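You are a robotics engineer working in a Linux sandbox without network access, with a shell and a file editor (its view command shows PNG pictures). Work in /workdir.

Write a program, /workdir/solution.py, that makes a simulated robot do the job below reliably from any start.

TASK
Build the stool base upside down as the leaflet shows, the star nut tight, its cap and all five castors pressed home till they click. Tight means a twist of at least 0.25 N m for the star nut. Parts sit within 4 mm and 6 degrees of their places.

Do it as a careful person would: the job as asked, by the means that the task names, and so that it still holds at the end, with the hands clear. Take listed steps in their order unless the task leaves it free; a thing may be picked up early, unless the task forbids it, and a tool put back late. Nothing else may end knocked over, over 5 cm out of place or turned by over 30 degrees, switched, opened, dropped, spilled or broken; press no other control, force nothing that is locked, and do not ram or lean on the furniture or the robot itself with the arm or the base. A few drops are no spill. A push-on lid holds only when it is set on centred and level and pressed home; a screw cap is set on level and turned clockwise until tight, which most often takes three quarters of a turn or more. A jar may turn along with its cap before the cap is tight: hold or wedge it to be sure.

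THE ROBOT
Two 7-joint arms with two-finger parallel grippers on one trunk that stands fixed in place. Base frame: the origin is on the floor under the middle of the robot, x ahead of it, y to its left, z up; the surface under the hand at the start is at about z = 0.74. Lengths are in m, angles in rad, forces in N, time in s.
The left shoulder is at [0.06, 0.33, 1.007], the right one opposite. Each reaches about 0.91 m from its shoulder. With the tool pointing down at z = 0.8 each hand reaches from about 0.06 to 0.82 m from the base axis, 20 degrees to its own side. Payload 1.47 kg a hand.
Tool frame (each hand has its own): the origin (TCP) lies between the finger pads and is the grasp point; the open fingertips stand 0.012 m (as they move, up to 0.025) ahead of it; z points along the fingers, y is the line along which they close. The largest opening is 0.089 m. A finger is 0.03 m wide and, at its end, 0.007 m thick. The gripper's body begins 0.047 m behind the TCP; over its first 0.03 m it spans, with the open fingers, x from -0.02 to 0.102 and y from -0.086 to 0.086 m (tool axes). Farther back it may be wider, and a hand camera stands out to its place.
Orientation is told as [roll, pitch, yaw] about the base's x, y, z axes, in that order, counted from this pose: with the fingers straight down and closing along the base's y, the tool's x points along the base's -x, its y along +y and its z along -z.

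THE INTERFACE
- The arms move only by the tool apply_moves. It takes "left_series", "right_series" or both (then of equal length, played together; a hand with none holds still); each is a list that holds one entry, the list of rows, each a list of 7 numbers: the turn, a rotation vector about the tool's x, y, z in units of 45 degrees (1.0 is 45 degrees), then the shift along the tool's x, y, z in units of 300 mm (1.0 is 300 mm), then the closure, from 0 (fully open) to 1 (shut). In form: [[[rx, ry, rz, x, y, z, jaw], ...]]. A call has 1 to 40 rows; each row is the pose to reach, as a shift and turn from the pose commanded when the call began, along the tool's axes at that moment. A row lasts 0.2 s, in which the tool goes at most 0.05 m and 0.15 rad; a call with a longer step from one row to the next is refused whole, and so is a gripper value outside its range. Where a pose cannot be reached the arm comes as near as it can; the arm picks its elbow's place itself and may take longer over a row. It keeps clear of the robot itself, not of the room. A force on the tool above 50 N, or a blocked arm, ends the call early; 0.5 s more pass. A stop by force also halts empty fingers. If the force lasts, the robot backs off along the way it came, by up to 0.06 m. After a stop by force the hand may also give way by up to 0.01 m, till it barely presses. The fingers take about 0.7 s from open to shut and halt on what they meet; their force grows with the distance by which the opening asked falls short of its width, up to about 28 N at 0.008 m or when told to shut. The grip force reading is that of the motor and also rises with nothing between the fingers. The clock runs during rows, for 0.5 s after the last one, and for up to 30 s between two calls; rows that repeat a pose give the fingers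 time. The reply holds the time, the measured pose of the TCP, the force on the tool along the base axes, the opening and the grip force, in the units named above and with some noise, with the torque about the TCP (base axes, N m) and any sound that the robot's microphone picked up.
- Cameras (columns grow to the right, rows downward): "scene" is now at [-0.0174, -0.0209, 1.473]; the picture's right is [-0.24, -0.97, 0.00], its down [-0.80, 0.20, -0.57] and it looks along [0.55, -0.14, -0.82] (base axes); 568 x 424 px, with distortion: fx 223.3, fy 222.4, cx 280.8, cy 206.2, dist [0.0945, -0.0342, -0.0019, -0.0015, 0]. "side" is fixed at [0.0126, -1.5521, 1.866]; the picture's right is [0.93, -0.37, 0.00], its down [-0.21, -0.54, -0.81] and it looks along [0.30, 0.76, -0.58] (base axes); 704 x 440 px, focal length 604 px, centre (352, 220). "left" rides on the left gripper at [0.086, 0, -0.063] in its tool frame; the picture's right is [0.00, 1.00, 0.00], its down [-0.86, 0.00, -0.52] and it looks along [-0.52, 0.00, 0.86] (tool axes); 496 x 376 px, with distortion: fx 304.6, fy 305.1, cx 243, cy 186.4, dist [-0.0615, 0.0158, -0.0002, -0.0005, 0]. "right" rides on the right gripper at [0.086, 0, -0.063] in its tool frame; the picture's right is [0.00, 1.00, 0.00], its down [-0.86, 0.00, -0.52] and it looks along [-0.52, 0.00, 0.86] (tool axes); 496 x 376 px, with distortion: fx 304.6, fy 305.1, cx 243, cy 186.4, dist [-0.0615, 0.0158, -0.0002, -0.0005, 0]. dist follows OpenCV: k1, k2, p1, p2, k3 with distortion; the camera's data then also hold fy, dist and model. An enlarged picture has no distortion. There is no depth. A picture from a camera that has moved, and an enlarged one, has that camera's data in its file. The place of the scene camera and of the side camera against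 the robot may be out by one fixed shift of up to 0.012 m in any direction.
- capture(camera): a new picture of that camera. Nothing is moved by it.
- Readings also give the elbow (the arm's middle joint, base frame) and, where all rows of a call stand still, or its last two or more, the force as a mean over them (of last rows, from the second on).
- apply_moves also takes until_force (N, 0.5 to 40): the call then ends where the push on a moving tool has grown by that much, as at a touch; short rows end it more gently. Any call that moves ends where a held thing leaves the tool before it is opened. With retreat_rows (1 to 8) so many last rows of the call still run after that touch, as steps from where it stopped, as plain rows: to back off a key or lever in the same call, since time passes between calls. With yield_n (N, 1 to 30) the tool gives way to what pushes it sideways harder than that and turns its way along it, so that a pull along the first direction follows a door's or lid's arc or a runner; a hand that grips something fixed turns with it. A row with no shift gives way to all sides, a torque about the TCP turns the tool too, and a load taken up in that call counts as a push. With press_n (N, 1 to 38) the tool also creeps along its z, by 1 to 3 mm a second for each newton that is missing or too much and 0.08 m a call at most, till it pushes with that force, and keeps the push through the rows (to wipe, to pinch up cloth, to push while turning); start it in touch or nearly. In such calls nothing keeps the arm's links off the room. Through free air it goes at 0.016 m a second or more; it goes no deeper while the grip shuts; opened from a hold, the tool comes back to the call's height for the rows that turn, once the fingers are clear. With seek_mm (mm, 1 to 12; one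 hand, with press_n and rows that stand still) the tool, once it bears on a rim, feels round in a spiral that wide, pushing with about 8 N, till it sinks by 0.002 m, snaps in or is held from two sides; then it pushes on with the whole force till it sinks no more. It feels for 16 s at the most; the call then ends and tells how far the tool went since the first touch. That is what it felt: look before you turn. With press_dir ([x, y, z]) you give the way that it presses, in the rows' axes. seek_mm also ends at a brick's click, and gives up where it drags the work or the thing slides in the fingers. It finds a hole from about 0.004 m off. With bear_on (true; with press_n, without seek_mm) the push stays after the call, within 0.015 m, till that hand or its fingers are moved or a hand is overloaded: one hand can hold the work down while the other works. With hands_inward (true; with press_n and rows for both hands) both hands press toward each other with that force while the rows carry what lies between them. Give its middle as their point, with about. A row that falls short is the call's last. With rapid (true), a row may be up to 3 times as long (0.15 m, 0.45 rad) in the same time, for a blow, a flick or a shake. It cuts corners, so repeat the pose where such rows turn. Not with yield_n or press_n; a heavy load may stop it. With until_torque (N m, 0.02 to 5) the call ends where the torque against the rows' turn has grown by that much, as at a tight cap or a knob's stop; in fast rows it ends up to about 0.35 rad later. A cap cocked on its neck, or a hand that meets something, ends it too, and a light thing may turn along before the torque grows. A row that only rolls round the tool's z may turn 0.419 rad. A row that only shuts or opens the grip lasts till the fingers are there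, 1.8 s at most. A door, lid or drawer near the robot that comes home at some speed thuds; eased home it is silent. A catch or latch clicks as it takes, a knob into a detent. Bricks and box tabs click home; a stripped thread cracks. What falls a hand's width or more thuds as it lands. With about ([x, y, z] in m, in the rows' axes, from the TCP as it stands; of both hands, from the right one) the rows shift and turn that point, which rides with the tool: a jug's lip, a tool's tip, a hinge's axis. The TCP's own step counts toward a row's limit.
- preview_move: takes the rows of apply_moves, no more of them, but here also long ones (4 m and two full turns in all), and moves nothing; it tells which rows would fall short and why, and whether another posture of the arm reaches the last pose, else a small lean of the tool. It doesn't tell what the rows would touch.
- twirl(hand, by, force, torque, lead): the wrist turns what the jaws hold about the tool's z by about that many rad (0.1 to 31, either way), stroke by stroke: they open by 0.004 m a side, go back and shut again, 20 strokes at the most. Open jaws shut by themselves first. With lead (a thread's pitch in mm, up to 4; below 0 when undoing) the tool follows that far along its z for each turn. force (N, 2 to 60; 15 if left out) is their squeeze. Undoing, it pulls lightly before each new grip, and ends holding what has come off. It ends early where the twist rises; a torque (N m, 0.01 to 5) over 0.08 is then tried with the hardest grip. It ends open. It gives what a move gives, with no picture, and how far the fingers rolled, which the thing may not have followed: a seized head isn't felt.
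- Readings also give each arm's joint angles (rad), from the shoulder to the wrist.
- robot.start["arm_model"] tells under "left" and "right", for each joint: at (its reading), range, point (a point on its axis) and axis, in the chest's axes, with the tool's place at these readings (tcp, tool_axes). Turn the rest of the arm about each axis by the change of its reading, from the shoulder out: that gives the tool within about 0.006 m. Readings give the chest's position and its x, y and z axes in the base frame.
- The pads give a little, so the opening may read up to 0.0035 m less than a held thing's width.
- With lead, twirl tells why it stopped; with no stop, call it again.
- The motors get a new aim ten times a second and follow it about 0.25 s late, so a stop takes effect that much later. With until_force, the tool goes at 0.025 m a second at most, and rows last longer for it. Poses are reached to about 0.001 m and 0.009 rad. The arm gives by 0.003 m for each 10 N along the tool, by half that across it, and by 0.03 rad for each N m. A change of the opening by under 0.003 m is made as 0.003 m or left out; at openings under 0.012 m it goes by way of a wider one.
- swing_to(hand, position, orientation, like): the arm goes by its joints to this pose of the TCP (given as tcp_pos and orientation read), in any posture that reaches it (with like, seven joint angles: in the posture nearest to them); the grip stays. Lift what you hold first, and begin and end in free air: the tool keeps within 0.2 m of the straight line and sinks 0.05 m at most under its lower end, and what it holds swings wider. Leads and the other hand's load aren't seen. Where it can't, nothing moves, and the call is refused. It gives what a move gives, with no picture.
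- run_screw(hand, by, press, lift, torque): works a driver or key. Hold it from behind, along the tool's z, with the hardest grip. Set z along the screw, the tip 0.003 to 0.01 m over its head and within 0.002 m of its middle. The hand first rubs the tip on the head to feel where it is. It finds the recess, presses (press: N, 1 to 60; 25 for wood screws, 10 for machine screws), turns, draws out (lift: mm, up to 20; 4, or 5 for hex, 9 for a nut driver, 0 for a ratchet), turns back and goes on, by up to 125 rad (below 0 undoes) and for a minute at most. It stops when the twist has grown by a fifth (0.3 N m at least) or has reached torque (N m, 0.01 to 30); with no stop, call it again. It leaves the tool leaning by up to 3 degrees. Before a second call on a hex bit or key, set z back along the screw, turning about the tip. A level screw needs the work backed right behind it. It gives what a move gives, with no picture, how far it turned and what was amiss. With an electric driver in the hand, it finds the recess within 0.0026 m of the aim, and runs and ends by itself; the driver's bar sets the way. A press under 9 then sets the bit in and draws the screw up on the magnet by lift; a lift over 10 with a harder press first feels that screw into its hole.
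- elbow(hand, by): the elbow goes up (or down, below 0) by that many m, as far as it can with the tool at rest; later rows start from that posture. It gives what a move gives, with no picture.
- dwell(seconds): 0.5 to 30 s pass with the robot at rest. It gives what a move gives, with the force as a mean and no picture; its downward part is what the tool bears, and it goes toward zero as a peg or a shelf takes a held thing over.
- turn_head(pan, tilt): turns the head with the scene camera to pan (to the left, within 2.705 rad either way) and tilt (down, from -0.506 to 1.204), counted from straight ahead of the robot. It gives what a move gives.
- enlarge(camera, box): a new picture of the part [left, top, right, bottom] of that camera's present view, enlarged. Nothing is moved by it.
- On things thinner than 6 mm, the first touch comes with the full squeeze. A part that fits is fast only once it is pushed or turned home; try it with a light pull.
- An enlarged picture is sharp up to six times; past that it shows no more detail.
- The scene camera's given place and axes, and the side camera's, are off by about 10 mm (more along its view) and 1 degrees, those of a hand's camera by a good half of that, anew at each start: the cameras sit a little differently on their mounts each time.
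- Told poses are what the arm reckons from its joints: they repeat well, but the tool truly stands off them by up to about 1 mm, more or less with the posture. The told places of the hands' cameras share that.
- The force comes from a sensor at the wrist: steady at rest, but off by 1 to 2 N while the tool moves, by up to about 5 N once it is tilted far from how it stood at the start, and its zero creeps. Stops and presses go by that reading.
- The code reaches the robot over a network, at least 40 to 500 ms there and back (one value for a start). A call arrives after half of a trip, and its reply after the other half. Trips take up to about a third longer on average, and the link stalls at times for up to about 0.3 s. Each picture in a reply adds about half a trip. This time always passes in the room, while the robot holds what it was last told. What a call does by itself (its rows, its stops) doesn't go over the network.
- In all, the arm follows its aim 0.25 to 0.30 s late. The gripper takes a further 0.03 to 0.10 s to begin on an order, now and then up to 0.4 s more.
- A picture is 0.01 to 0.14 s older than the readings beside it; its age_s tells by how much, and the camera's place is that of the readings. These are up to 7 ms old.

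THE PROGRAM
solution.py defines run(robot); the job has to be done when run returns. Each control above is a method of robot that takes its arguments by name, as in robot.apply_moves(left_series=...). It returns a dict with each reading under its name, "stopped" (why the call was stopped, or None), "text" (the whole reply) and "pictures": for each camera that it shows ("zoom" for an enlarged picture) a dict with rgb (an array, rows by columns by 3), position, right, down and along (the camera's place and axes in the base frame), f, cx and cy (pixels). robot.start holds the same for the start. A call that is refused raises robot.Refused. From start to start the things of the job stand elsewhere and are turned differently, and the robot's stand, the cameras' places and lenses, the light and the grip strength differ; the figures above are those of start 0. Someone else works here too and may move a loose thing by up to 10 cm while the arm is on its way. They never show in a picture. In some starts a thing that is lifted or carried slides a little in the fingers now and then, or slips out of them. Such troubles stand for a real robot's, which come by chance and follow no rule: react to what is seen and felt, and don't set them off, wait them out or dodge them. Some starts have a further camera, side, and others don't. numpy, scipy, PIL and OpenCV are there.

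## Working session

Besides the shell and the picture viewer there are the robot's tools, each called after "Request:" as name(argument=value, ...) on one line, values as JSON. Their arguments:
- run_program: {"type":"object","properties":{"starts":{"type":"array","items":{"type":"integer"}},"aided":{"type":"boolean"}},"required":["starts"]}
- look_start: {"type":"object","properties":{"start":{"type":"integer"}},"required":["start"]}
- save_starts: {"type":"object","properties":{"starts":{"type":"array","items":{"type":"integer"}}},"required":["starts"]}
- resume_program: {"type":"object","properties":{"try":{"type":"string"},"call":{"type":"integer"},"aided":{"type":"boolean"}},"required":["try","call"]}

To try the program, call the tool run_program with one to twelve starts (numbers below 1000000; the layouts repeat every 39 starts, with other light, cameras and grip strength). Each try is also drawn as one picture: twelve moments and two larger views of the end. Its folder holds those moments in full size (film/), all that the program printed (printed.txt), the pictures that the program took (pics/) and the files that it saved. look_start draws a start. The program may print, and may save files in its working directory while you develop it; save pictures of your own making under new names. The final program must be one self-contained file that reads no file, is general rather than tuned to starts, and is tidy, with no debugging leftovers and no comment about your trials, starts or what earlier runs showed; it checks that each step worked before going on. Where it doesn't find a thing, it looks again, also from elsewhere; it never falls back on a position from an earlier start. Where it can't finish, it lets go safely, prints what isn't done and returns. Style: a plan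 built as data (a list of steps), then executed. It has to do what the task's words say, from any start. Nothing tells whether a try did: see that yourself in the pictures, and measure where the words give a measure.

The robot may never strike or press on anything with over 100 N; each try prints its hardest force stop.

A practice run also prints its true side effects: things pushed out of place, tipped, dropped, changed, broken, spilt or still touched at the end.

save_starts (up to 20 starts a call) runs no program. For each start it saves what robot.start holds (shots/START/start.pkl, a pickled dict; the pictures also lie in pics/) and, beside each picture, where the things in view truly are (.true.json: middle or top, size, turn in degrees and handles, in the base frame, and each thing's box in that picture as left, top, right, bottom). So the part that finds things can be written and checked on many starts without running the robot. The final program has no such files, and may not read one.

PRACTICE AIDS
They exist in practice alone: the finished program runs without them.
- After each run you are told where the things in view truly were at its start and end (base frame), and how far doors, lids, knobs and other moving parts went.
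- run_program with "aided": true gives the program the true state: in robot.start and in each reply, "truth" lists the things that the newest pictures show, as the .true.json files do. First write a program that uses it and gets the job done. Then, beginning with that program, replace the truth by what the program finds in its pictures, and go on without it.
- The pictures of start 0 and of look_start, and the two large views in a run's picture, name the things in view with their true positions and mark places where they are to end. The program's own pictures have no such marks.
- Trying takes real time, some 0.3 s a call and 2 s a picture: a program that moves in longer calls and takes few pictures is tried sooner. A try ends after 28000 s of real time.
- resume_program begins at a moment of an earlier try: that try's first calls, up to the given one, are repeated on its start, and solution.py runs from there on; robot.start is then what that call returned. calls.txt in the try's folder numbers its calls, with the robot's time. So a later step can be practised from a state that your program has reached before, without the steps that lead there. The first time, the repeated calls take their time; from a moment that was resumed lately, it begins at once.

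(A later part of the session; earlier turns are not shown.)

Request:
run_program(starts=[333,334,335,324,331,315,317,336,337,347,322,330])

```text
start 333: the program ran to its end; ended at 1384 s after 599 calls; force stops 0; side effects: none; picture: runs/030_start333/film.png
truly, at the start (base frame, m): base hub middle [0.587, -0.013, 0.778], turned 135.0 degrees; base leg middle [0.424, 0.408, 0.759], turned -108.0 degrees; base leg middle [0.462, 0.174, 0.759], turned 97.0 degrees; base leg middle [0.607, 0.166, 0.759], turned 5.0 degrees; base leg middle [0.538, 0.317, 0.759], turned 87.0 degrees; base leg middle [0.708, 0.033, 0.759], turned 89.0 degrees; clamp plate middle [0.675, -0.308, 0.747], turned 174.0 degrees; hub washer middle [0.757, 0.25, 0.759], turned -73.0 degrees; star nut middle [0.631, 0.307, 0.747], turned 123.0 degrees; thread cap middle [0.612, 0.22, 0.746], turned -5.0 degrees; grey castor middle [0.443, -0.552, 0.764], turned 173.0 degrees; grey castor middle [0.445, -0.036, 0.764], turned -21.0 degrees; grey castor middle [0.351, -0.557, 0.764], turned -24.0 degrees; grey castor middle [0.662, -0.14, 0.764], turned -93.0 degrees; grey castor middle [0.475, -0.185, 0.764], turned -58.0 degrees; castor block middle [0.446, -0.375, 0.754], turned -90.0 degrees
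truly, at the end (base frame, m): base hub middle [0.5, -0.033, 0.778], turned 2.0 degrees; base leg middle [0.544, -0.146, 0.759], turned -69.0 degrees; base leg middle [0.408, -0.107, 0.759], turned -142.0 degrees; base leg middle [0.536, 0.082, 0.759], turned 74.0 degrees; base leg middle [0.404, 0.034, 0.759], turned 145.0 degrees; base leg middle [0.622, -0.028, 0.759], turned 3.0 degrees; clamp plate middle [0.503, -0.034, 0.785], turned -104.0 degrees; hub washer middle [0.502, -0.034, 0.792], turned -113.0 degrees; star nut middle [0.502, -0.033, 0.801], turned 53.0 degrees; thread cap middle [0.502, -0.033, 0.815], turned -161.0 degrees; grey castor middle [0.353, -0.169, 0.789], turned -77.0 degrees; grey castor middle [0.567, -0.201, 0.789], turned 104.0 degrees; grey castor middle [0.704, -0.011, 0.789], turned 64.0 degrees; grey castor middle [0.565, 0.141, 0.789], turned -57.0 degrees; grey castor middle [0.328, 0.071, 0.789], turned -156.0 degrees; castor block middle [0.446, -0.375, 0.754], turned -90.0 degrees
all steps are done

start 334: the program ran to its end; ended at 1612 s after 626 calls; force stops 0; side effects: none; picture: runs/030_start334/film.png
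truly, at the start (base frame, m): base hub middle [0.397, 0.005, 0.778], turned 99.0 degrees; base leg middle [0.27, 0.175, 0.759], turned -45.0 degrees; base leg middle [0.265, 0.381, 0.759], turned 72.0 degrees; base leg middle [0.39, 0.3, 0.759], turned -93.0 degrees; base leg middle [0.45, 0.287, 0.759], turned 87.0 degrees; base leg middle [0.517, 0.342, 0.759], turned 93.0 degrees; clamp plate middle [0.687, -0.351, 0.747], turned 177.0 degrees; hub washer middle [0.59, 0.271, 0.759], turned -88.0 degrees; star nut middle [0.539, 0.178, 0.747], turned 35.0 degrees; thread cap middle [0.388, 0.129, 0.746], turned -146.0 degrees; grey castor middle [0.553, -0.075, 0.764], turned -135.0 degrees; grey castor middle [0.293, -0.181, 0.764], turned 175.0 degrees; grey castor middle [0.54, -0.24, 0.764], turned 130.0 degrees; grey castor middle [0.408, -0.156, 0.764], turned 84.0 degrees; grey castor middle [0.321, -0.487, 0.764], turned -162.0 degrees; castor block middle [0.346, -0.325, 0.754], turned -90.0 degrees
truly, at the end (base frame, m): base hub middle [0.399, 0.002, 0.778], turned 99.0 degrees; base leg middle [0.379, 0.123, 0.759], turned 100.0 degrees; base leg middle [0.344, -0.102, 0.759], turned -117.0 degrees; base leg middle [0.483, -0.081, 0.759], turned -46.0 degrees; base leg middle [0.506, 0.059, 0.759], turned 27.0 degrees; base leg middle [0.28, 0.023, 0.759], turned 171.0 degrees; clamp plate middle [0.399, 0.005, 0.785], turned 163.0 degrees; hub washer middle [0.399, 0.004, 0.792], turned 122.0 degrees; star nut middle [0.399, 0.005, 0.801], turned -135.0 degrees; thread cap middle [0.399, 0.005, 0.815], turned -138.0 degrees; grey castor middle [0.216, 0.023, 0.789], turned -52.0 degrees; grey castor middle [0.361, 0.182, 0.789], turned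 -112.0 degrees; grey castor middle [0.315, -0.184, 0.789], turned -71.0 degrees; grey castor middle [0.55, -0.133, 0.789], turned 8.0 degrees; grey castor middle [0.583, 0.104, 0.789], turned 48.0 degrees; castor block middle [0.346, -0.325, 0.754], turned -90.0 degrees
all steps are done

start 335: the program ran to its end; ended at 1258 s after 594 calls; force stops 0; side effects: none; picture: runs/030_start335/film.png
truly, at the start (base frame, m): base hub middle [0.673, 0.086, 0.778], turned -99.0 degrees; base leg middle [0.337, 0.221, 0.759], turned 94.0 degrees; base leg middle [0.393, 0.342, 0.759], turned 92.0 degrees; base leg middle [0.463, 0.284, 0.759], turned -100.0 degrees; base leg middle [0.575, 0.301, 0.759], turned 97.0 degrees; base leg middle [0.434, 0.033, 0.759], turned 25.0 degrees; clamp plate middle [0.715, -0.375, 0.747], turned -98.0 degrees; hub washer middle [0.708, 0.254, 0.759], turned -109.0 degrees; star nut middle [0.521, 0.479, 0.747], turned 91.0 degrees; thread cap middle [0.627, 0.432, 0.746], turned -5.0 degrees; grey castor middle [0.626, -0.059, 0.764], turned -180.0 degrees; grey castor middle [0.439, -0.531, 0.764], turned -155.0 degrees; grey castor middle [0.406, -0.117, 0.764], turned -12.0 degrees; grey castor middle [0.593, -0.492, 0.764], turned -84.0 degrees; grey castor middle [0.589, -0.154, 0.764], turned 175.0 degrees; castor block middle [0.446, -0.375, 0.754], turned -90.0 degrees
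truly, at the end (base frame, m): base hub middle [0.479, 0.037, 0.778], turned 71.0 degrees; base leg middle [0.384, 0.111, 0.759], turned 143.0 degrees; base leg middle [0.382, -0.03, 0.759], turned -145.0 degrees; base leg middle [0.518, 0.153, 0.759], turned 71.0 degrees; base leg middle [0.516, -0.075, 0.759], turned -72.0 degrees; base leg middle [0.6, 0.038, 0.759], turned -1.0 degrees; clamp plate middle [0.48, 0.04, 0.785], turned -97.0 degrees; hub washer middle [0.48, 0.04, 0.792], turned 108.0 degrees; star nut middle [0.48, 0.04, 0.801], turned 43.0 degrees; thread cap middle [0.48, 0.04, 0.815], turned 56.0 degrees; grey castor middle [0.307, -0.079, 0.789], turned -160.0 degrees; grey castor middle [0.682, 0.051, 0.789], turned 60.0 degrees; grey castor middle [0.326, 0.141, 0.789], turned -80.0 degrees; grey castor middle [0.545, 0.24, 0.789], turned 80.0 degrees; grey castor middle [0.536, -0.131, 0.789], turned 100.0 degrees; castor block middle [0.446, -0.375, 0.754], turned -90.0 degrees
all steps are done

start 324: the program ran to its end; ended at 1602 s after 667 calls; force stops 0; side effects: none; picture: runs/030_start324/film.png
truly, at the start (base frame, m): base hub middle [0.488, 0.065, 0.778], turned -18.0 degrees; base leg middle [0.516, 0.253, 0.759], turned -7.0 degrees; base leg middle [0.43, 0.415, 0.759], turned 85.0 degrees; base leg middle [0.542, 0.445, 0.759], turned 91.0 degrees; base leg middle [0.491, 0.443, 0.759], turned 89.0 degrees; base leg middle [0.32, 0.421, 0.759], turned 94.0 degrees; clamp plate middle [0.662, -0.262, 0.747], turned 119.0 degrees; hub washer middle [0.621, 0.379, 0.759], turned -92.0 degrees; star nut middle [0.724, 0.4, 0.747], turned 109.0 degrees; thread cap middle [0.66, 0.311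, 0.746], turned -122.0 degrees; grey castor middle [0.455, -0.161, 0.764], turned 92.0 degrees; grey castor middle [0.409, -0.407, 0.764], turned -105.0 degrees; grey castor middle [0.629, -0.001, 0.764], turned 72.0 degrees; grey castor middle [0.487, -0.062, 0.764], turned -94.0 degrees; grey castor middle [0.332, 0.041, 0.764], turned 20.0 degrees; peg board middle [0.623, 0.444, 0.752], turned -92.0 degrees
truly, at the end (base frame, m): base hub middle [0.47, 0.066, 0.778], turned 23.0 degrees; base leg middle [0.461, 0.187, 0.759], turned 95.0 degrees; base leg middle [0.582, 0.116, 0.759], turned 24.0 degrees; base leg middle [0.412, -0.037, 0.759], turned -120.0 degrees; base leg middle [0.551, -0.023, 0.759], turned -49.0 degrees; base leg middle [0.355, 0.093, 0.759], turned 168.0 degrees; clamp plate middle [0.473, 0.067, 0.785], turned 63.0 degrees; hub washer middle [0.472, 0.067, 0.792], turned -152.0 degrees; star nut middle [0.472, 0.067, 0.801], turned -114.0 degrees; thread cap middle [0.472, 0.067, 0.815], turned 141.0 degrees; grey castor middle [0.652, 0.162, 0.789], turned 83.0 degrees; grey castor middle [0.586, -0.086, 0.789], turned -157.0 degrees; grey castor middle [0.443, 0.251, 0.789], turned -137.0 degrees; grey castor middle [0.29, 0.096, 0.789], turned -57.0 degrees; grey castor middle [0.383, -0.115, 0.789], turned -56.0 degrees; tilt mechanism middle [0.439, -0.815, 0.789], turned -90.0 degrees
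find the parts: the hub was not seen well enough to calibrate on
drop the five legs into the hub: the leg slipped out of the fingers
all steps are done

start 331: the program ran to its end; ended at 2804 s after 1166 calls; force stops 0; side effects: none; picture: runs/030_start331/film.png
truly, at the start (base frame, m): base hub middle [0.625, 0.022, 0.778], turned 138.0 degrees; base leg middle [0.458, 0.075, 0.759], turned 78.0 degrees; base leg middle [0.507, 0.305, 0.759], turned 167.0 degrees; base leg middle [0.511, 0.436, 0.759], turned 158.0 degrees; base leg middle [0.642, 0.279, 0.759], turned -85.0 degrees; base leg middle [0.709, 0.334, 0.759], turned 90.0 degrees; clamp plate middle [0.745, -0.158, 0.747], turned 88.0 degrees; hub washer middle [0.816, 0.313, 0.759], turned -87.0 degrees; star nut middle [0.762, -0.008, 0.747], turned 61.0 degrees; thread cap middle [0.825, 0.136, 0.746], turned -88.0 degrees; grey castor middle [0.511, -0.199, 0.764], turned -98.0 degrees; grey castor middle [0.585, -0.122, 0.764], turned 107.0 degrees; grey castor middle [0.654, -0.305, 0.779], turned -152.0 degrees; grey castor middle [0.467, -0.099, 0.764], turned 73.0 degrees; grey castor middle [0.689, -0.501, 0.764], turned -175.0 degrees; castor block middle [0.546, -0.325, 0.754], turned -90.0 degrees
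truly, at the end (base frame, m): base hub middle [0.588, 0.049, 0.778], turned 5.0 degrees; base leg middle [0.488, 0.112, 0.759], turned 148.0 degrees; base leg middle [0.617, 0.166, 0.759], turned 77.0 degrees; base leg middle [0.636, -0.062, 0.759], turned -68.0 degrees; base leg middle [0.499, -0.029, 0.759], turned -140.0 degrees; base leg middle [0.71, 0.058, 0.759], turned 4.0 degrees; clamp plate middle [0.59, 0.049, 0.785], turned 32.0 degrees; hub washer middle [0.59, 0.049, 0.792], turned 15.0 degrees; star nut middle [0.59, 0.049, 0.801], turned 100.0 degrees; thread cap middle [0.59, 0.049, 0.815], turned -33.0 degrees; grey castor middle [0.409, 0.151, 0.789], turned -176.0 degrees; grey castor middle [0.652, -0.122, 0.789], turned 143.0 degrees; grey castor middle [0.798, 0.055, 0.789], turned -35.0 degrees; grey castor middle [0.457, -0.076, 0.789], turned 4.0 degrees; grey castor middle [0.629, 0.254, 0.789], turned 105.0 degrees
drop the five legs into the hub: the leg slipped out of the fingers
drop the five legs into the hub: the leg slipped out of the fingers
drop the five legs into the hub: the leg slipped out of the fingers
drop the five legs into the hub: the leg is no longer where it was
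drop the five legs into the hub: the leg is no longer where it was
drop the five legs into the hub: the leg is no longer where it was
drop the five legs into the hub: the leg is no longer where it was
drop the five legs into the hub: the leg is no longer where it was
all steps are done

start 315: the program ran to its end; ended at 1294 s after 609 calls; force stops 0; side effects: none; picture: runs/030_start315/film.png
truly, at the start (base frame, m): base hub middle [0.527, 0.017, 0.778], turned -75.0 degrees; base leg middle [0.372, 0.35, 0.759], turned -93.0 degrees; base leg middle [0.448, 0.158, 0.759], turned -176.0 degrees; base leg middle [0.426, 0.385, 0.759], turned 88.0 degrees; base leg middle [0.849, 0.425, 0.759], turned 84.0 degrees; base leg middle [0.612, 0.403, 0.759], turned 110.0 degrees; clamp plate middle [0.729, -0.33, 0.747], turned 82.0 degrees; hub washer middle [0.707, 0.236, 0.759], turned -102.0 degrees; star nut middle [0.626, 0.181, 0.747], turned -103.0 degrees; thread cap middle [0.702, 0.479, 0.746], turned 116.0 degrees; grey castor middle [0.602, -0.165, 0.764], turned -84.0 degrees; grey castor middle [0.43, -0.46, 0.764], turned 30.0 degrees; grey castor middle [0.66, 0.056, 0.764], turned 157.0 degrees; grey castor middle [0.418, -0.102, 0.764], turned 91.0 degrees; grey castor middle [0.658, -0.468, 0.764], turned -38.0 degrees; castor block middle [0.496, -0.325, 0.754], turned -90.0 degrees
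truly, at the end (base frame, m): base hub middle [0.549, -0.065, 0.778], turned -60.0 degrees; base leg middle [0.668, -0.043, 0.759], turned 11.0 degrees; base leg middle [0.565, 0.052, 0.759], turned 83.0 degrees; base leg middle [0.441, -0.019, 0.759], turned 156.0 degrees; base leg middle [0.611, -0.171, 0.759], turned -60.0 degrees; base leg middle [0.471, -0.156, 0.759], turned -132.0 degrees; clamp plate middle [0.551, -0.068, 0.785], turned 115.0 degrees; hub washer middle [0.55, -0.068, 0.792], turned 92.0 degrees; star nut middle [0.551, -0.067, 0.801], turned 44.0 degrees; thread cap middle [0.551, -0.067, 0.815], turned -11.0 degrees; grey castor middle [0.436, -0.209, 0.789], turned 12.0 degrees; grey castor middle [0.665, -0.238, 0.789], turned -7.0 degrees; grey castor middle [0.584, 0.115, 0.789], turned -48.0 degrees; grey castor middle [0.386, 0.004, 0.789], turned -29.0 degrees; grey castor middle [0.747, -0.013, 0.789], turned 72.0 degrees; castor block middle [0.496, -0.325, 0.754], turned -90.0 degrees
all steps are done

start 317: the program ran to its end; ended at 2420 s after 914 calls; force stops 0; side effects: none; picture: runs/030_start317/film.png
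truly, at the start (base frame, m): base hub middle [0.604, 0.048, 0.778], turned -166.0 degrees; base leg middle [0.371, 0.406, 0.759], turned 87.0 degrees; base leg middle [0.441, 0.38, 0.759], turned -86.0 degrees; base leg middle [0.598, 0.162, 0.759], turned -4.0 degrees; base leg middle [0.516, 0.401, 0.759], turned 99.0 degrees; base leg middle [0.604, 0.304, 0.759], turned 77.0 degrees; clamp plate middle [0.618, -0.373, 0.747], turned 176.0 degrees; hub washer middle [0.684, 0.29, 0.759], turned -90.0 degrees; thread cap middle [0.68, 0.48, 0.746], turned -137.0 degrees; grey castor middle [0.595, -0.094, 0.764], turned -28.0 degrees; grey castor middle [0.483, -0.49, 0.764], turned 172.0 degrees; grey castor middle [0.431, -0.036, 0.764], turned -114.0 degrees; grey castor middle [0.544, -0.202, 0.764], turned 5.0 degrees; grey castor middle [0.346, -0.387, 0.78], turned 15.0 degrees; castor block middle [0.438, -0.329, 0.754], turned -90.0 degrees; peg board middle [0.684, 0.355, 0.752], turned -90.0 degrees
truly, at the end (base frame, m): base hub middle [0.521, 0.054, 0.778], turned -36.0 degrees; base leg middle [0.487, -0.062, 0.759], turned -107.0 degrees; base leg middle [0.62, -0.018, 0.759], turned -36.0 degrees; base leg middle [0.485, 0.166, 0.759], turned 108.0 degrees; base leg middle [0.403, 0.05, 0.759], turned -179.0 degrees; base leg middle [0.619, 0.124, 0.759], turned 37.0 degrees; clamp plate middle [0.523, 0.052, 0.785], turned 33.0 degrees; hub washer middle [0.523, 0.052, 0.792], turned -110.0 degrees; star nut middle [0.523, 0.052, 0.801], turned -169.0 degrees; thread cap middle [0.523, 0.052, 0.815], turned 13.0 degrees; grey castor middle [0.471, -0.147, 0.789], turned -63.0 degrees; grey castor middle [0.677, 0.184, 0.789], turned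 96.0 degrees; grey castor middle [0.668, -0.071, 0.789], turned -144.0 degrees; grey castor middle [0.342, 0.043, 0.789], turned -23.0 degrees; grey castor middle [0.45, 0.228, 0.789], turned -142.0 degrees; castor block middle [0.446, -0.326, 0.754], turned -88.0 degrees
press the five castors home: the castor is not where it was seen
press the five castors home: the castor did not go in
press the five castors home: the castor is no longer where it was
press the five castors home: the fingers did not close on the castor
all steps are done

start 336: the program ran to its end; ended at 1636 s after 713 calls; force stops 0; side effects: none; picture: runs/030_start336/film.png
truly, at the start (base frame, m): base hub middle [0.523, 0.045, 0.778], turned -41.0 degrees; base leg middle [0.386, 0.382, 0.759], turned 94.0 degrees; base leg middle [0.482, 0.265, 0.759], turned 88.0 degrees; base leg middle [0.546, 0.391, 0.759], turned 85.0 degrees; base leg middle [0.639, 0.373, 0.759], turned -88.0 degrees; base leg middle [0.703, 0.09, 0.759], turned -38.0 degrees; clamp plate middle [0.51, -0.141, 0.747], turned 174.0 degrees; hub washer middle [0.794, 0.321, 0.759], turned -76.0 degrees; star nut middle [0.549, 0.182, 0.747], turned 16.0 degrees; thread cap middle [0.693, 0.452, 0.746], turned 7.0 degrees; grey castor middle [0.4, -0.043, 0.764], turned -174.0 degrees; grey castor middle [0.665, -0.383, 0.779], turned 152.0 degrees; grey castor middle [0.632, -0.146, 0.764], turned 80.0 degrees; grey castor middle [0.706, -0.06, 0.764], turned -176.0 degrees; grey castor middle [0.794, -0.329, 0.764], turned -117.0 degrees
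truly, at the end (base frame, m): base hub middle [0.53, 0.058, 0.778], turned 72.0 degrees; base leg middle [0.567, -0.053, 0.759], turned -72.0 degrees; base leg middle [0.434, 0.131, 0.759], turned 144.0 degrees; base leg middle [0.459, 0.338, 0.759], turned 60.0 degrees; base leg middle [0.433, -0.01, 0.759], turned -144.0 degrees; base leg middle [0.567, 0.175, 0.759], turned 72.0 degrees; clamp plate middle [0.51, -0.141, 0.747], turned 174.0 degrees; hub washer middle [0.794, 0.321, 0.759], turned -76.0 degrees; star nut middle [0.417, 0.264, 0.785], turned -77.0 degrees; thread cap middle [0.693, 0.452, 0.746], turned 7.0 degrees; grey castor middle [0.426, -0.524, 0.764], turned -117.0 degrees; grey castor middle [0.665, -0.383, 0.779], turned 152.0 degrees; grey castor middle [0.632, -0.146, 0.764], turned 80.0 degrees; grey castor middle [0.706, -0.06, 0.764], turned -176.0 degrees; grey castor middle [0.794, -0.329, 0.764], turned -117.0 degrees
set the hub where the base has room: the nut slipped out of the fingers
drop the five legs into the hub: the leg is not in the fingers as it was taken
drop the five legs into the hub: the leg is not in the fingers as it was taken
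drop the five legs into the hub: the leg is not in the fingers as it was taken
drop the five legs into the hub: the leg is not in the fingers as it was taken
drop the five legs into the hub: the leg is not in the fingers as it was taken
drop the five legs into the hub: the leg is not in the fingers as it was taken
drop the five legs into the hub: the leg is not in the fingers as it was taken
drop the five legs into the hub: the leg is not in the fingers as it was taken
drop the five legs into the hub: the leg is not in the fingers as it was taken
not done: drop the five legs into the hub; lay the clamp plate over the stud; lay the washer on the plate; set the star nut on the stud; screw the star nut tight; press the cap home; press the five castors home

start 337: the program ran to its end; ended at 1309 s after 626 calls; force stops 0; side effects: none; picture: runs/030_start337/film.png
truly, at the start (base frame, m): base hub middle [0.641, -0.088, 0.778], turned -135.0 degrees; base leg middle [0.464, 0.132, 0.759], turned 82.0 degrees; base leg middle [0.42, 0.434, 0.759], turned 38.0 degrees; base leg middle [0.823, 0.311, 0.759], turned 75.0 degrees; base leg middle [0.636, 0.134, 0.759], turned 169.0 degrees; base leg middle [0.576, 0.378, 0.759], turned 63.0 degrees; clamp plate middle [0.381, -0.14, 0.747], turned 162.0 degrees; hub washer middle [0.704, 0.278, 0.759], turned -99.0 degrees; star nut middle [0.726, 0.42, 0.755], turned 43.0 degrees; thread cap middle [0.528, 0.04, 0.746], turned -113.0 degrees; grey castor middle [0.528, -0.23, 0.764], turned 55.0 degrees; grey castor middle [0.625, -0.372, 0.764], turned -11.0 degrees; grey castor middle [0.375, -0.558, 0.764], turned -143.0 degrees; grey castor middle [0.531, -0.52, 0.764], turned 84.0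 degrees; grey castor middle [0.5, -0.049, 0.764], turned 172.0 degrees; castor block middle [0.446, -0.375, 0.754], turned -90.0 degrees
truly, at the end (base frame, m): base hub middle [0.521, -0.019, 0.778], turned -43.0 degrees; base leg middle [0.404, -0.008, 0.759], turned 174.0 degrees; base leg middle [0.612, -0.101, 0.759], turned -42.0 degrees; base leg middle [0.626, 0.04, 0.759], turned 31.0 degrees; base leg middle [0.499, 0.097, 0.759], turned 102.0 degrees; base leg middle [0.473, -0.13, 0.759], turned -114.0 degrees; clamp plate middle [0.522, -0.021, 0.785], turned 14.0 degrees; hub washer middle [0.522, -0.022, 0.792], turned -106.0 degrees; star nut middle [0.523, -0.021, 0.801], turned -32.0 degrees; thread cap middle [0.523, -0.021, 0.815], turned 83.0 degrees; grey castor middle [0.447, -0.213, 0.789], turned -68.0 degrees; grey castor middle [0.695, 0.093, 0.789], turned 72.0 degrees; grey castor middle [0.653, -0.154, 0.789], turned -169.0 degrees; grey castor middle [0.478, 0.155, 0.789], turned -109.0 degrees; grey castor middle [0.343, -0.007, 0.789], turned -28.0 degrees; castor block middle [0.446, -0.375, 0.754], turned -90.0 degrees
all steps are done

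start 347: the program ran to its end; ended at 1524 s after 709 calls; force stops 0; side effects: none; picture: runs/030_start347/film.png
truly, at the start (base frame, m): base hub middle [0.644, -0.101, 0.778], turned 84.0 degrees; base leg middle [0.347, 0.073, 0.759], turned 66.0 degrees; base leg middle [0.397, 0.354, 0.759], turned -68.0 degrees; base leg middle [0.487, 0.404, 0.759], turned 92.0 degrees; base leg middle [0.56, 0.476, 0.759], turned 95.0 degrees; base leg middle [0.546, 0.129, 0.759], turned -33.0 degrees; clamp plate middle [0.676, -0.352, 0.747], turned 69.0 degrees; hub washer middle [0.673, 0.325, 0.759], turned -89.0 degrees; star nut middle [0.635, 0.456, 0.752], turned 138.0 degrees; thread cap middle [0.774, 0.324, 0.746], turned 132.0 degrees; grey castor middle [0.466, -0.474, 0.764], turned 122.0 degrees; grey castor middle [0.353, -0.495, 0.764], turned -84.0 degrees; grey castor middle [0.48, -0.016, 0.764], turned 64.0 degrees; grey castor middle [0.426, -0.205, 0.764], turned 21.0 degrees; grey castor middle [0.332, -0.154, 0.764], turned -171.0 degrees; castor block middle [0.446, -0.325, 0.754], turned -90.0 degrees
truly, at the end (base frame, m): base hub middle [0.519, -0.014, 0.778], turned 43.0 degrees; base leg middle [0.472, 0.097, 0.759], turned 114.0 degrees; base leg middle [0.61, 0.069, 0.759], turned 42.0 degrees; base leg middle [0.498, -0.13, 0.759], turned -101.0 degrees; base leg middle [0.626, -0.07, 0.759], turned -29.0 degrees; base leg middle [0.402, -0.026, 0.759], turned -173.0 degrees; clamp plate middle [0.522, -0.012, 0.785], turned 174.0 degrees; hub washer middle [0.521, -0.012, 0.792], turned 111.0 degrees; star nut middle [0.521, -0.012, 0.801], turned 107.0 degrees; thread cap middle [0.521, -0.012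, 0.815], turned -46.0 degrees; grey castor middle [0.475, -0.19, 0.789], turned 122.0 degrees; grey castor middle [0.667, 0.135, 0.789], turned 83.0 degrees; grey castor middle [0.439, 0.15, 0.789], turned -99.0 degrees; grey castor middle [0.34, -0.045, 0.789], turned -38.0 degrees; grey castor middle [0.678, -0.112, 0.789], turned -158.0 degrees; castor block middle [0.446, -0.325, 0.754], turned -90.0 degrees
drop the five legs into the hub: the leg slipped out of the fingers
lay the clamp plate over the stud: the fingers met something on their way down to the plate
all steps are done

start 322: the program ran to its end; ended at 1859 s after 711 calls; force stops 0; side effects: none; picture: runs/030_start322/film.png
truly, at the start (base frame, m): base hub middle [0.603, -0.058, 0.778], turned 65.0 degrees; base leg middle [0.366, 0.338, 0.759], turned 122.0 degrees; base leg middle [0.419, 0.151, 0.759], turned 165.0 degrees; base leg middle [0.386, -0.029, 0.759], turned 4.0 degrees; base leg middle [0.48, 0.321, 0.759], turned 87.0 degrees; base leg middle [0.547, 0.231, 0.759], turned 86.0 degrees; clamp plate middle [0.703, -0.35, 0.747], turned 116.0 degrees; hub washer middle [0.643, 0.277, 0.759], turned -107.0 degrees; star nut middle [0.56, 0.077, 0.747], turned -64.0 degrees; thread cap middle [0.64, 0.39, 0.75], turned -31.0 degrees; grey castor middle [0.599, -0.196, 0.764], turned 94.0 degrees; grey castor middle [0.564, -0.415, 0.764], turned 27.0 degrees; grey castor middle [0.492, -0.202, 0.764], turned 68.0 degrees; grey castor middle [0.281, -0.525, 0.764], turned 60.0 degrees; grey castor middle [0.321, -0.174, 0.764], turned -133.0 degrees; castor block middle [0.396, -0.375, 0.754], turned -90.0 degrees
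truly, at the end (base frame, m): base hub middle [0.452, 0.018, 0.778], turned 133.0 degrees; base leg middle [0.568, -0.003, 0.759], turned -10.0 degrees; base leg middle [0.466, -0.099, 0.759], turned -82.0 degrees; base leg middle [0.342, -0.031, 0.759], turned -155.0 degrees; base leg middle [0.369, 0.108, 0.759], turned 133.0 degrees; base leg middle [0.509, 0.124, 0.759], turned 61.0 degrees; clamp plate middle [0.451, 0.019, 0.785], turned -25.0 degrees; hub washer middle [0.451, 0.019, 0.792], turned -115.0 degrees; star nut middle [0.45, 0.02, 0.801], turned -68.0 degrees; thread cap middle [0.45, 0.02, 0.815], turned -70.0 degrees; grey castor middle [0.658, -0.016, 0.789], turned 0.0 degrees; grey castor middle [0.271, -0.078, 0.789], turned -100.0 degrees; grey castor middle [0.484, -0.187, 0.789], turned -60.0 degrees; grey castor middle [0.321, 0.147, 0.789], turned -80.0 degrees; grey castor middle [0.533, 0.18, 0.789], turned -140.0 degrees; castor block middle [0.396, -0.375, 0.754], turned -90.0 degrees
press the five castors home: the castor is not in the fingers as it was taken
all steps are done

start 330: the program ran to its end; ended at 1453 s after 616 calls; force stops 0; side effects: none; picture: runs/030_start330/film.png
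truly, at the start (base frame, m): base hub middle [0.523, -0.161, 0.778], turned 174.0 degrees; base leg middle [0.361, 0.196, 0.759], turned 99.0 degrees; base leg middle [0.591, 0.049, 0.759], turned 108.0 degrees; base leg middle [0.508, 0.286, 0.759], turned -85.0 degrees; base leg middle [0.39, -0.048, 0.759], turned -68.0 degrees; base leg middle [0.698, -0.07, 0.759], turned 69.0 degrees; clamp plate middle [0.645, -0.479, 0.747], turned -126.0 degrees; hub washer middle [0.593, 0.229, 0.759], turned -96.0 degrees; star nut middle [0.777, 0.259, 0.747], turned 165.0 degrees; thread cap middle [0.612, 0.301, 0.754], turned 128.0 degrees; grey castor middle [0.681, -0.29, 0.764], turned 31.0 degrees; grey castor middle [0.562, -0.279, 0.764], turned -107.0 degrees; grey castor middle [0.496, -0.31, 0.764], turned -78.0 degrees; grey castor middle [0.37, -0.223, 0.764], turned -25.0 degrees; grey castor middle [0.463, -0.565, 0.764], turned 40.0 degrees; peg board middle [0.599, 0.294, 0.752], turned -96.0 degrees
truly, at the end (base frame, m): base hub middle [0.49, -0.02, 0.778], turned 5.0 degrees; base leg middle [0.612, -0.01, 0.759], turned 5.0 degrees; base leg middle [0.521, 0.097, 0.759], turned 76.0 degrees; base leg middle [0.39, 0.041, 0.759], turned 149.0 degrees; base leg middle [0.402, -0.099, 0.759], turned -139.0 degrees; base leg middle [0.539, -0.131, 0.759], turned -67.0 degrees; clamp plate middle [0.493, -0.02, 0.785], turned -122.0 degrees; hub washer middle [0.493, -0.02, 0.792], turned -49.0 degrees; star nut middle [0.493, -0.02, 0.801], turned 35.0 degrees; thread cap middle [0.493, -0.02, 0.815], turned 13.0 degrees; grey castor middle [0.58, -0.209, 0.789], turned -35.0 degrees; grey castor middle [0.547, 0.183, 0.789], turned 64.0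 degrees; grey castor middle [0.696, -0.017, 0.789], turned -54.0 degrees; grey castor middle [0.349, -0.163, 0.789], turned -75.0 degrees; grey castor middle [0.334, 0.067, 0.789], turned -55.0 degrees; castor block middle [0.446, -0.425, 0.754], turned -90.0 degrees
all steps are done
```

```bash
cd /workdir/dev; cat lg.py; grep -an "TROUBLE\|^pick\|^load\|^hover\|examine\|leaning\|found nut\|^aside" ../runs/030_start336/log.txt | cut -c1-200 | head -120
```

```text
import sys,glob,re,os
run=sys.argv[1]
if not os.path.isdir(run): run=sorted(glob.glob(f'/workdir/runs/*{run}'))[-1]
a=int(sys.argv[2]) if len(sys.argv)>2 else 0; b=int(sys.argv[3]) if len(sys.argv)>3 else 10**9
mode=sys.argv[4] if len(sys.argv)>4 else 'n'   # a: all calls, n: only notable calls
n=0
for l in open(run+'/log.txt'):
    l=l.rstrip(); m=re.match(r'\s+#(\d+)',l)
    if m: n=int(m.group(1))
    if not a<=n<=b: continue
    if m:
        if mode!='a' and not ('{' in l or 'stopped' in l or "['" in l or '["' in l): continue
        l=l.strip().replace('the force on the tool changed by as much as was asked; the commanded pose now lies on the row\'s line, as ','').replace(', ',' ')
        l=re.sub(r"'press_dir': \[.*?\]",'',l)
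    print(re.sub(r' +',' ',l)[:int(os.environ.get('W',230))])
108:found nut [0.5482 0.1804 0.7473] 1.2 0.72 0 False
128:examine castor [ 0.6642 -0.3778  0.7918] 90 0.2199
129:   leaning [ 0.6631 -0.382   0.7934] 60 0.647 0.04668
144:examine castor [ 0.3985 -0.0295  0.7638] 90 0.6773
145:   leaning [ 0.3984 -0.0291  0.7644] 90 0.6954 0.0007256
146:aside castor [ 0.3985 -0.0295  0.7638] -> [ 0.412  -0.518   0.7707] 90
147:pick castor right cost 0.02128 lean 0.005593 90 slope 9.761e-05 open 0.065 [-0.      0.      0.0055]
154:hover [ 0.3  -0.12  0.47  0.07 -0.28  0.1 ] 0.7102
160:load [  0.38   0.29  -0.21   4.62   4.97 -51.28] 0.6347 0.5846
168:load [-0.  0.  0.  0.  0. -0.] 0.6764 0.6564
190:examine nut [0.548  0.1809 0.7471] 0 0.8416
191:   leaning [0.548  0.1808 0.7472] 0 0.8421 0.0002248
192:aside nut [0.548  0.1809 0.7471] -> [0.466  0.48   0.7471] 0
193:pick nut left cost 0.3563 lean 0.004052 0 slope 5.472e-05 open 0.056 [-0.     -0.0011  0.0257]
200:hover [-0.17  0.45  0.01 -0.05 -0.    2.3 ] 0.8304
206:load [-0.46  1.04 -0.47 -2.38  0.38  5.07] 0.8021 0.3226
210:TROUBLE set the hub where the base has room the nut slipped out of the fingers 
275:found nut [0.538  0.3083 0.7859] 0.85 0.71 0 False
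289:examine castor [ 0.6681 -0.3787  0.7642] 90 0.2107
290:   leaning [ 0.6629 -0.3821  0.7936] 8 0.6554 0.07426
305:examine hub [0.5239 0.0427 0.7781] 0 0.8058
306:   leaning [0.524  0.0428 0.7782] 0 0.8076 0.0004043
308:pick hub left cost 0.02357 lean 0.01021 0 slope 2.166e-05 open 0.024 [0.     0.     0.0704]
313:hover [ 0.35  0.43  0.2   0.08 -0.03 -0.99] 0.8033
319:load [-0. -0.  0.  0.  0.  0.] 0.8561 0.8361
325:load [ 0.09  0.01 -0.21 -0.33 -1.2  29.48] 0.8481 0.3952
340:examine hub [0.5294 0.0596 0.7782] 0 0.8277
341:   leaning [0.5295 0.0596 0.7782] 0 0.8295 0.0002331
354:examine leg [0.4813 0.2641 0.7595] 0 0.6719
355:   leaning [0.4816 0.2641 0.7602] 1 0.6829 0.0009098
358:pick leg left cost 0.1917 lean 0.003247 0.0008981 slope -5.666e-05 open 0.04476 [-0.028   0.      0.0408]
364:hover [ 0.02 -0.13  0.16  0.    0.05  1.25] 0.7565
370:load [-0.04 -0.02 -0.89 -1.   -2.13  1.25] 0.716 0.6138
377:load [ 0.01 -0.01  0.08 -0.68  2.94  1.48] 0.7966 0.7724
382:load [ 0.  0.  0.  0. -0.  0.] 0.7517 0.7317
387:load [-0.  0.  0.  0. -0. -0.] 0.7538 0.7338
401:pick leg left cost 0.1332 lean 0.009278 0.002531 slope 0.0001619 open 0.04394 [-0.015   0.      0.0396]
409:hover [ 0.37 -0.6   0.21  0.02  0.06  1.9 ] 0.7779
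415:load [-0.28 -0.1  -0.46  0.95  5.83  3.59] 0.7238 0.5977
422:load [ 0.  0.  0.  0.  0. -0.] 0.7658 0.7458
427:load [ 0.  0.  0. -0.  0.  0.] 0.7402 0.7202
432:load [ 0.  0.  0. -0.  0. -0.] 0.7646 0.7446
457:examine leg [0.5447 0.3904 0.7596] 0 0.7424
458:   leaning [0.5447 0.3905 0.7609] 0 0.7549 0.001901
461:pick leg left cost 0.1324 lean 0.003223 0.001728 slope 5.623e-05 open 0.04394 [-0.015   0.      0.0396]
467:hover [-0.01 -0.26 -0.04 -0.01  0.09  1.22] 0.753
473:load [-1.5  -0.02  0.27 -0.79 -1.76  2.63] 0.5082 0.4295
480:load [-0.42  0.23 -0.06  5.49 -0.97 -7.23] 0.2937 0.2662
481:TROUBLE drop the five legs into the hub the leg is not in the fingers as it was taken 
488:load [ 0. -0.  0. -0. -0.  0.] 0.4657 0.4457
560:found nut [0.5    0.3965 0.7858] 0.93 0.72 0 False
574:examine leg [0.7022 0.0895 0.7595] 0 0.7293
575:   leaning [0.7021 0.0893 0.7601] 0 0.7359 0.0006826
577:pick leg left cost 0.3168 lean 0.001595 9.624e-05 slope -2.78e-05 open 0.04394 [-0.015   0.      0.0396]
583:hover [ 0.03 -0.25  0.1   0.01  0.06  1.31] 0.8316
589:load [ 0.21 -0.16 -0.82 -2.32 -0.53 -0.86] 0.7599 0.6474
596:load [ 0.01  0.3   0.21  1.8   3.29 -3.81] 0.7395 0.6694
601:load [ 0.  0.  0.  0.  0. -0.] 0.728 0.708
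606:load [ 0.05 -0.24  0.08 -2.62  4.13  3.9 ] 0.6979 0.6661
611:load [-0.  0.  0.  0. -0. -0.] 0.708 0.688
625:pick leg left cost 0.1678 lean 0.0008588 0.004259 slope 1.492e-05 open 0.04394 [-0.015   0.      0.0396]
633:hover [-0.    0.5   0.25  0.    0.02  1.04] 0.7611
639:load [ 0.42 -0.02 -1.18  2.43  0.12  4.02] 0.7104 0.6033
648:load [ 0.  0.  0. -0.  0.  0.] 0.7591 0.7391
653:load [ 0.  0.  0. -0. -0.  0.] 0.7152 0.6952
658:load [-0.  0.  0. -0.  0.  0.] 0.6864 0.6664
682:examine leg [0.5394 0.4686 0.7594] 0 0.7137
683:   leaning [0.5393 0.4686 0.7601] 0 0.723 0.0008992
685:pick leg left cost 0.4915 lean 0.0001223 0.006011 slope -1.598e-06 open 0.04394 [-0.015   0.      0.0396]
691:hover [ 0.23 -0.16  0.01 -0.01  0.02  1.15] 0.8029
697:load [ 0.81 -0.08 -0.36  4.25  3.22  0.14] 0.4634 0.4233
704:load [-24.8   -9.73  28.74 -19.96 650.14  48.94] 0.3146 0.2337
705:TROUBLE drop the five legs into the hub the leg is not in the fingers as it was taken 
711:load [  1.14   0.15   0.37   2.43 -16.78   2.49] 0.4587 0.4314
787:found nut [0.4313 0.2551 0.7858] 0.8 0.69 0 False
801:examine leg [0.5008 0.2993 0.7593] 0 0.7024
802:   leaning [0.5008 0.2993 0.7599] 1 0.708 0.0008919
804:pick leg left cost 0.2916 lean 0.001827 0.005954 slope 3.186e-05 open 0.04394 [-0.015   0.      0.0396]
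810:hover [ 0.33 -0.32 -0.01 -0.    0.06  1.75] 0.8243
816:load [-0.94 -0.12  0.07  2.16 -1.02  2.02] 0.5069 0.4413
823:load [ 0. -0. -0. -0. -0.  0.] 0.2429 0.2229
824:TROUBLE drop the five legs into the hub the leg is not in the fingers as it was taken 
830:load [ 0.  0.  0.  0. -0.  0.] 0.4738 0.4538
906:found nut [0.5982 0.337  0.7859] 0.92 0.73 0 False
925:examine castor [ 0.6681 -0.3802  0.7639] 90 0.2238
926:   leaning [ 0.6629 -0.3824  0.7932] 7 0.6366 0.07386
929:pick leg left cost 0.2914 lean 0.002866 0.00245 slope -5e-05 open 0.04394 [-0.015   0.      0.0396]
940:hover [ 0.48  0.03  0.09 -0.01  0.04  1.13] 0.7901
946:load [-0.79 -0.14 -0.04 -2.01 -5.33 -0.43] 0.4944 0.4236
953:load [-0.19 -0.07 -0.34 -3.73 -8.4   2.44] 0.2712 0.248
954:TROUBLE drop the five legs into the hub the leg is not in the fingers as it was taken 
960:load [ 0. -0.  0. -0. -0.  0.] 0.5109 0.4909
1036:found nut [0.4116 0.253  0.7856] 0.89 0.69 0 False
1050:examine leg [0.4524 0.3261 0.7594] 0 0.66
1051:   leaning [0.4524 0.3258 0.7604] 1 0.6641 0.001579
1053:pick leg left cost 0.291 lean 0.00117 0.0004042 slope 2.036e-05 open 0.04394 [-0.015   0.      0.0396]
1059:hover [-0.25  0.16 -0.01 -0.01  0.04  0.87] 0.8256
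1065:load [ 0.  0.  0.  0. -0. -0.] 0.4627 0.4427
1072:load [ -1.53   0.25  -0.37   1.95  26.58 -14.41] 0.2468 0.2188
1073:TROUBLE drop the five legs into the hub the leg is not in the fingers as it was taken 
1079:load [ 2.59 -0.02  1.83 -0.97 33.3  -2.64] 0.4048 0.2766
1155:found nut [0.5867 0.3352 0.7857] 0.81 0.71 0 False
1174:examine castor [ 0.669  -0.3805  0.7918] 90 0.2228
1175:   leaning [ 0.663  -0.3819  0.7935] 7 0.6551 0.05392
1191:examine leg [0.5049 0.3399 0.7595] 0 0.7106
1192:   leaning [0.5051 0.3395 0.7606] 1 0.7454 0.001596
1194:pick leg left cost 0.2915 lean 0.004607 0.002219 slope 8.039e-05 open 0.04394 [-0.015   0.      0.0396]
1200:hover [ 0.29 -0.24  0.06 -0.01  0.05  0.37] 0.7949
1206:load [-0.59 -0.14 -0.71 -0.06 -1.47 11.51] 0.5115 0.3282
1213:load [ -0.73   0.33   0.72   3.16  19.39 -15.29] 0.2506 0.2168
1214:TROUBLE drop the five legs into the hub the leg is not in the fingers as it was taken 
1220:load [-0.  0.  0. -0.  0. -0.] 0.4497 0.4297
1296:found nut [0.4881 0.3022 0.7857] 0.92 0.73 0 False
1315:examine castor [ 0.6686 -0.3776  0.7636] 90 0.199
1316:   leaning [ 0.663  -0.3822  0.7934] 7 0.6356 0.07481
1332:examine leg [0.4481 0.3755 0.7594] 0 0.6551
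1333:   leaning [0.4486 0.3753 0.7605] 2 0.6524 0.001911
1335:pick leg left cost 0.291 lean 0.001377 0.002108 slope -2.399e-05 open 0.04394 [-0.015   0.      0.0396]
1341:hover [-0.02 -0.36  0.13 -0.01  0.07  1.18] 0.7618
1347:load [-0.18  0.13 -0.22  5.69 -3.75  5.92] 0.4867 0.4268
```

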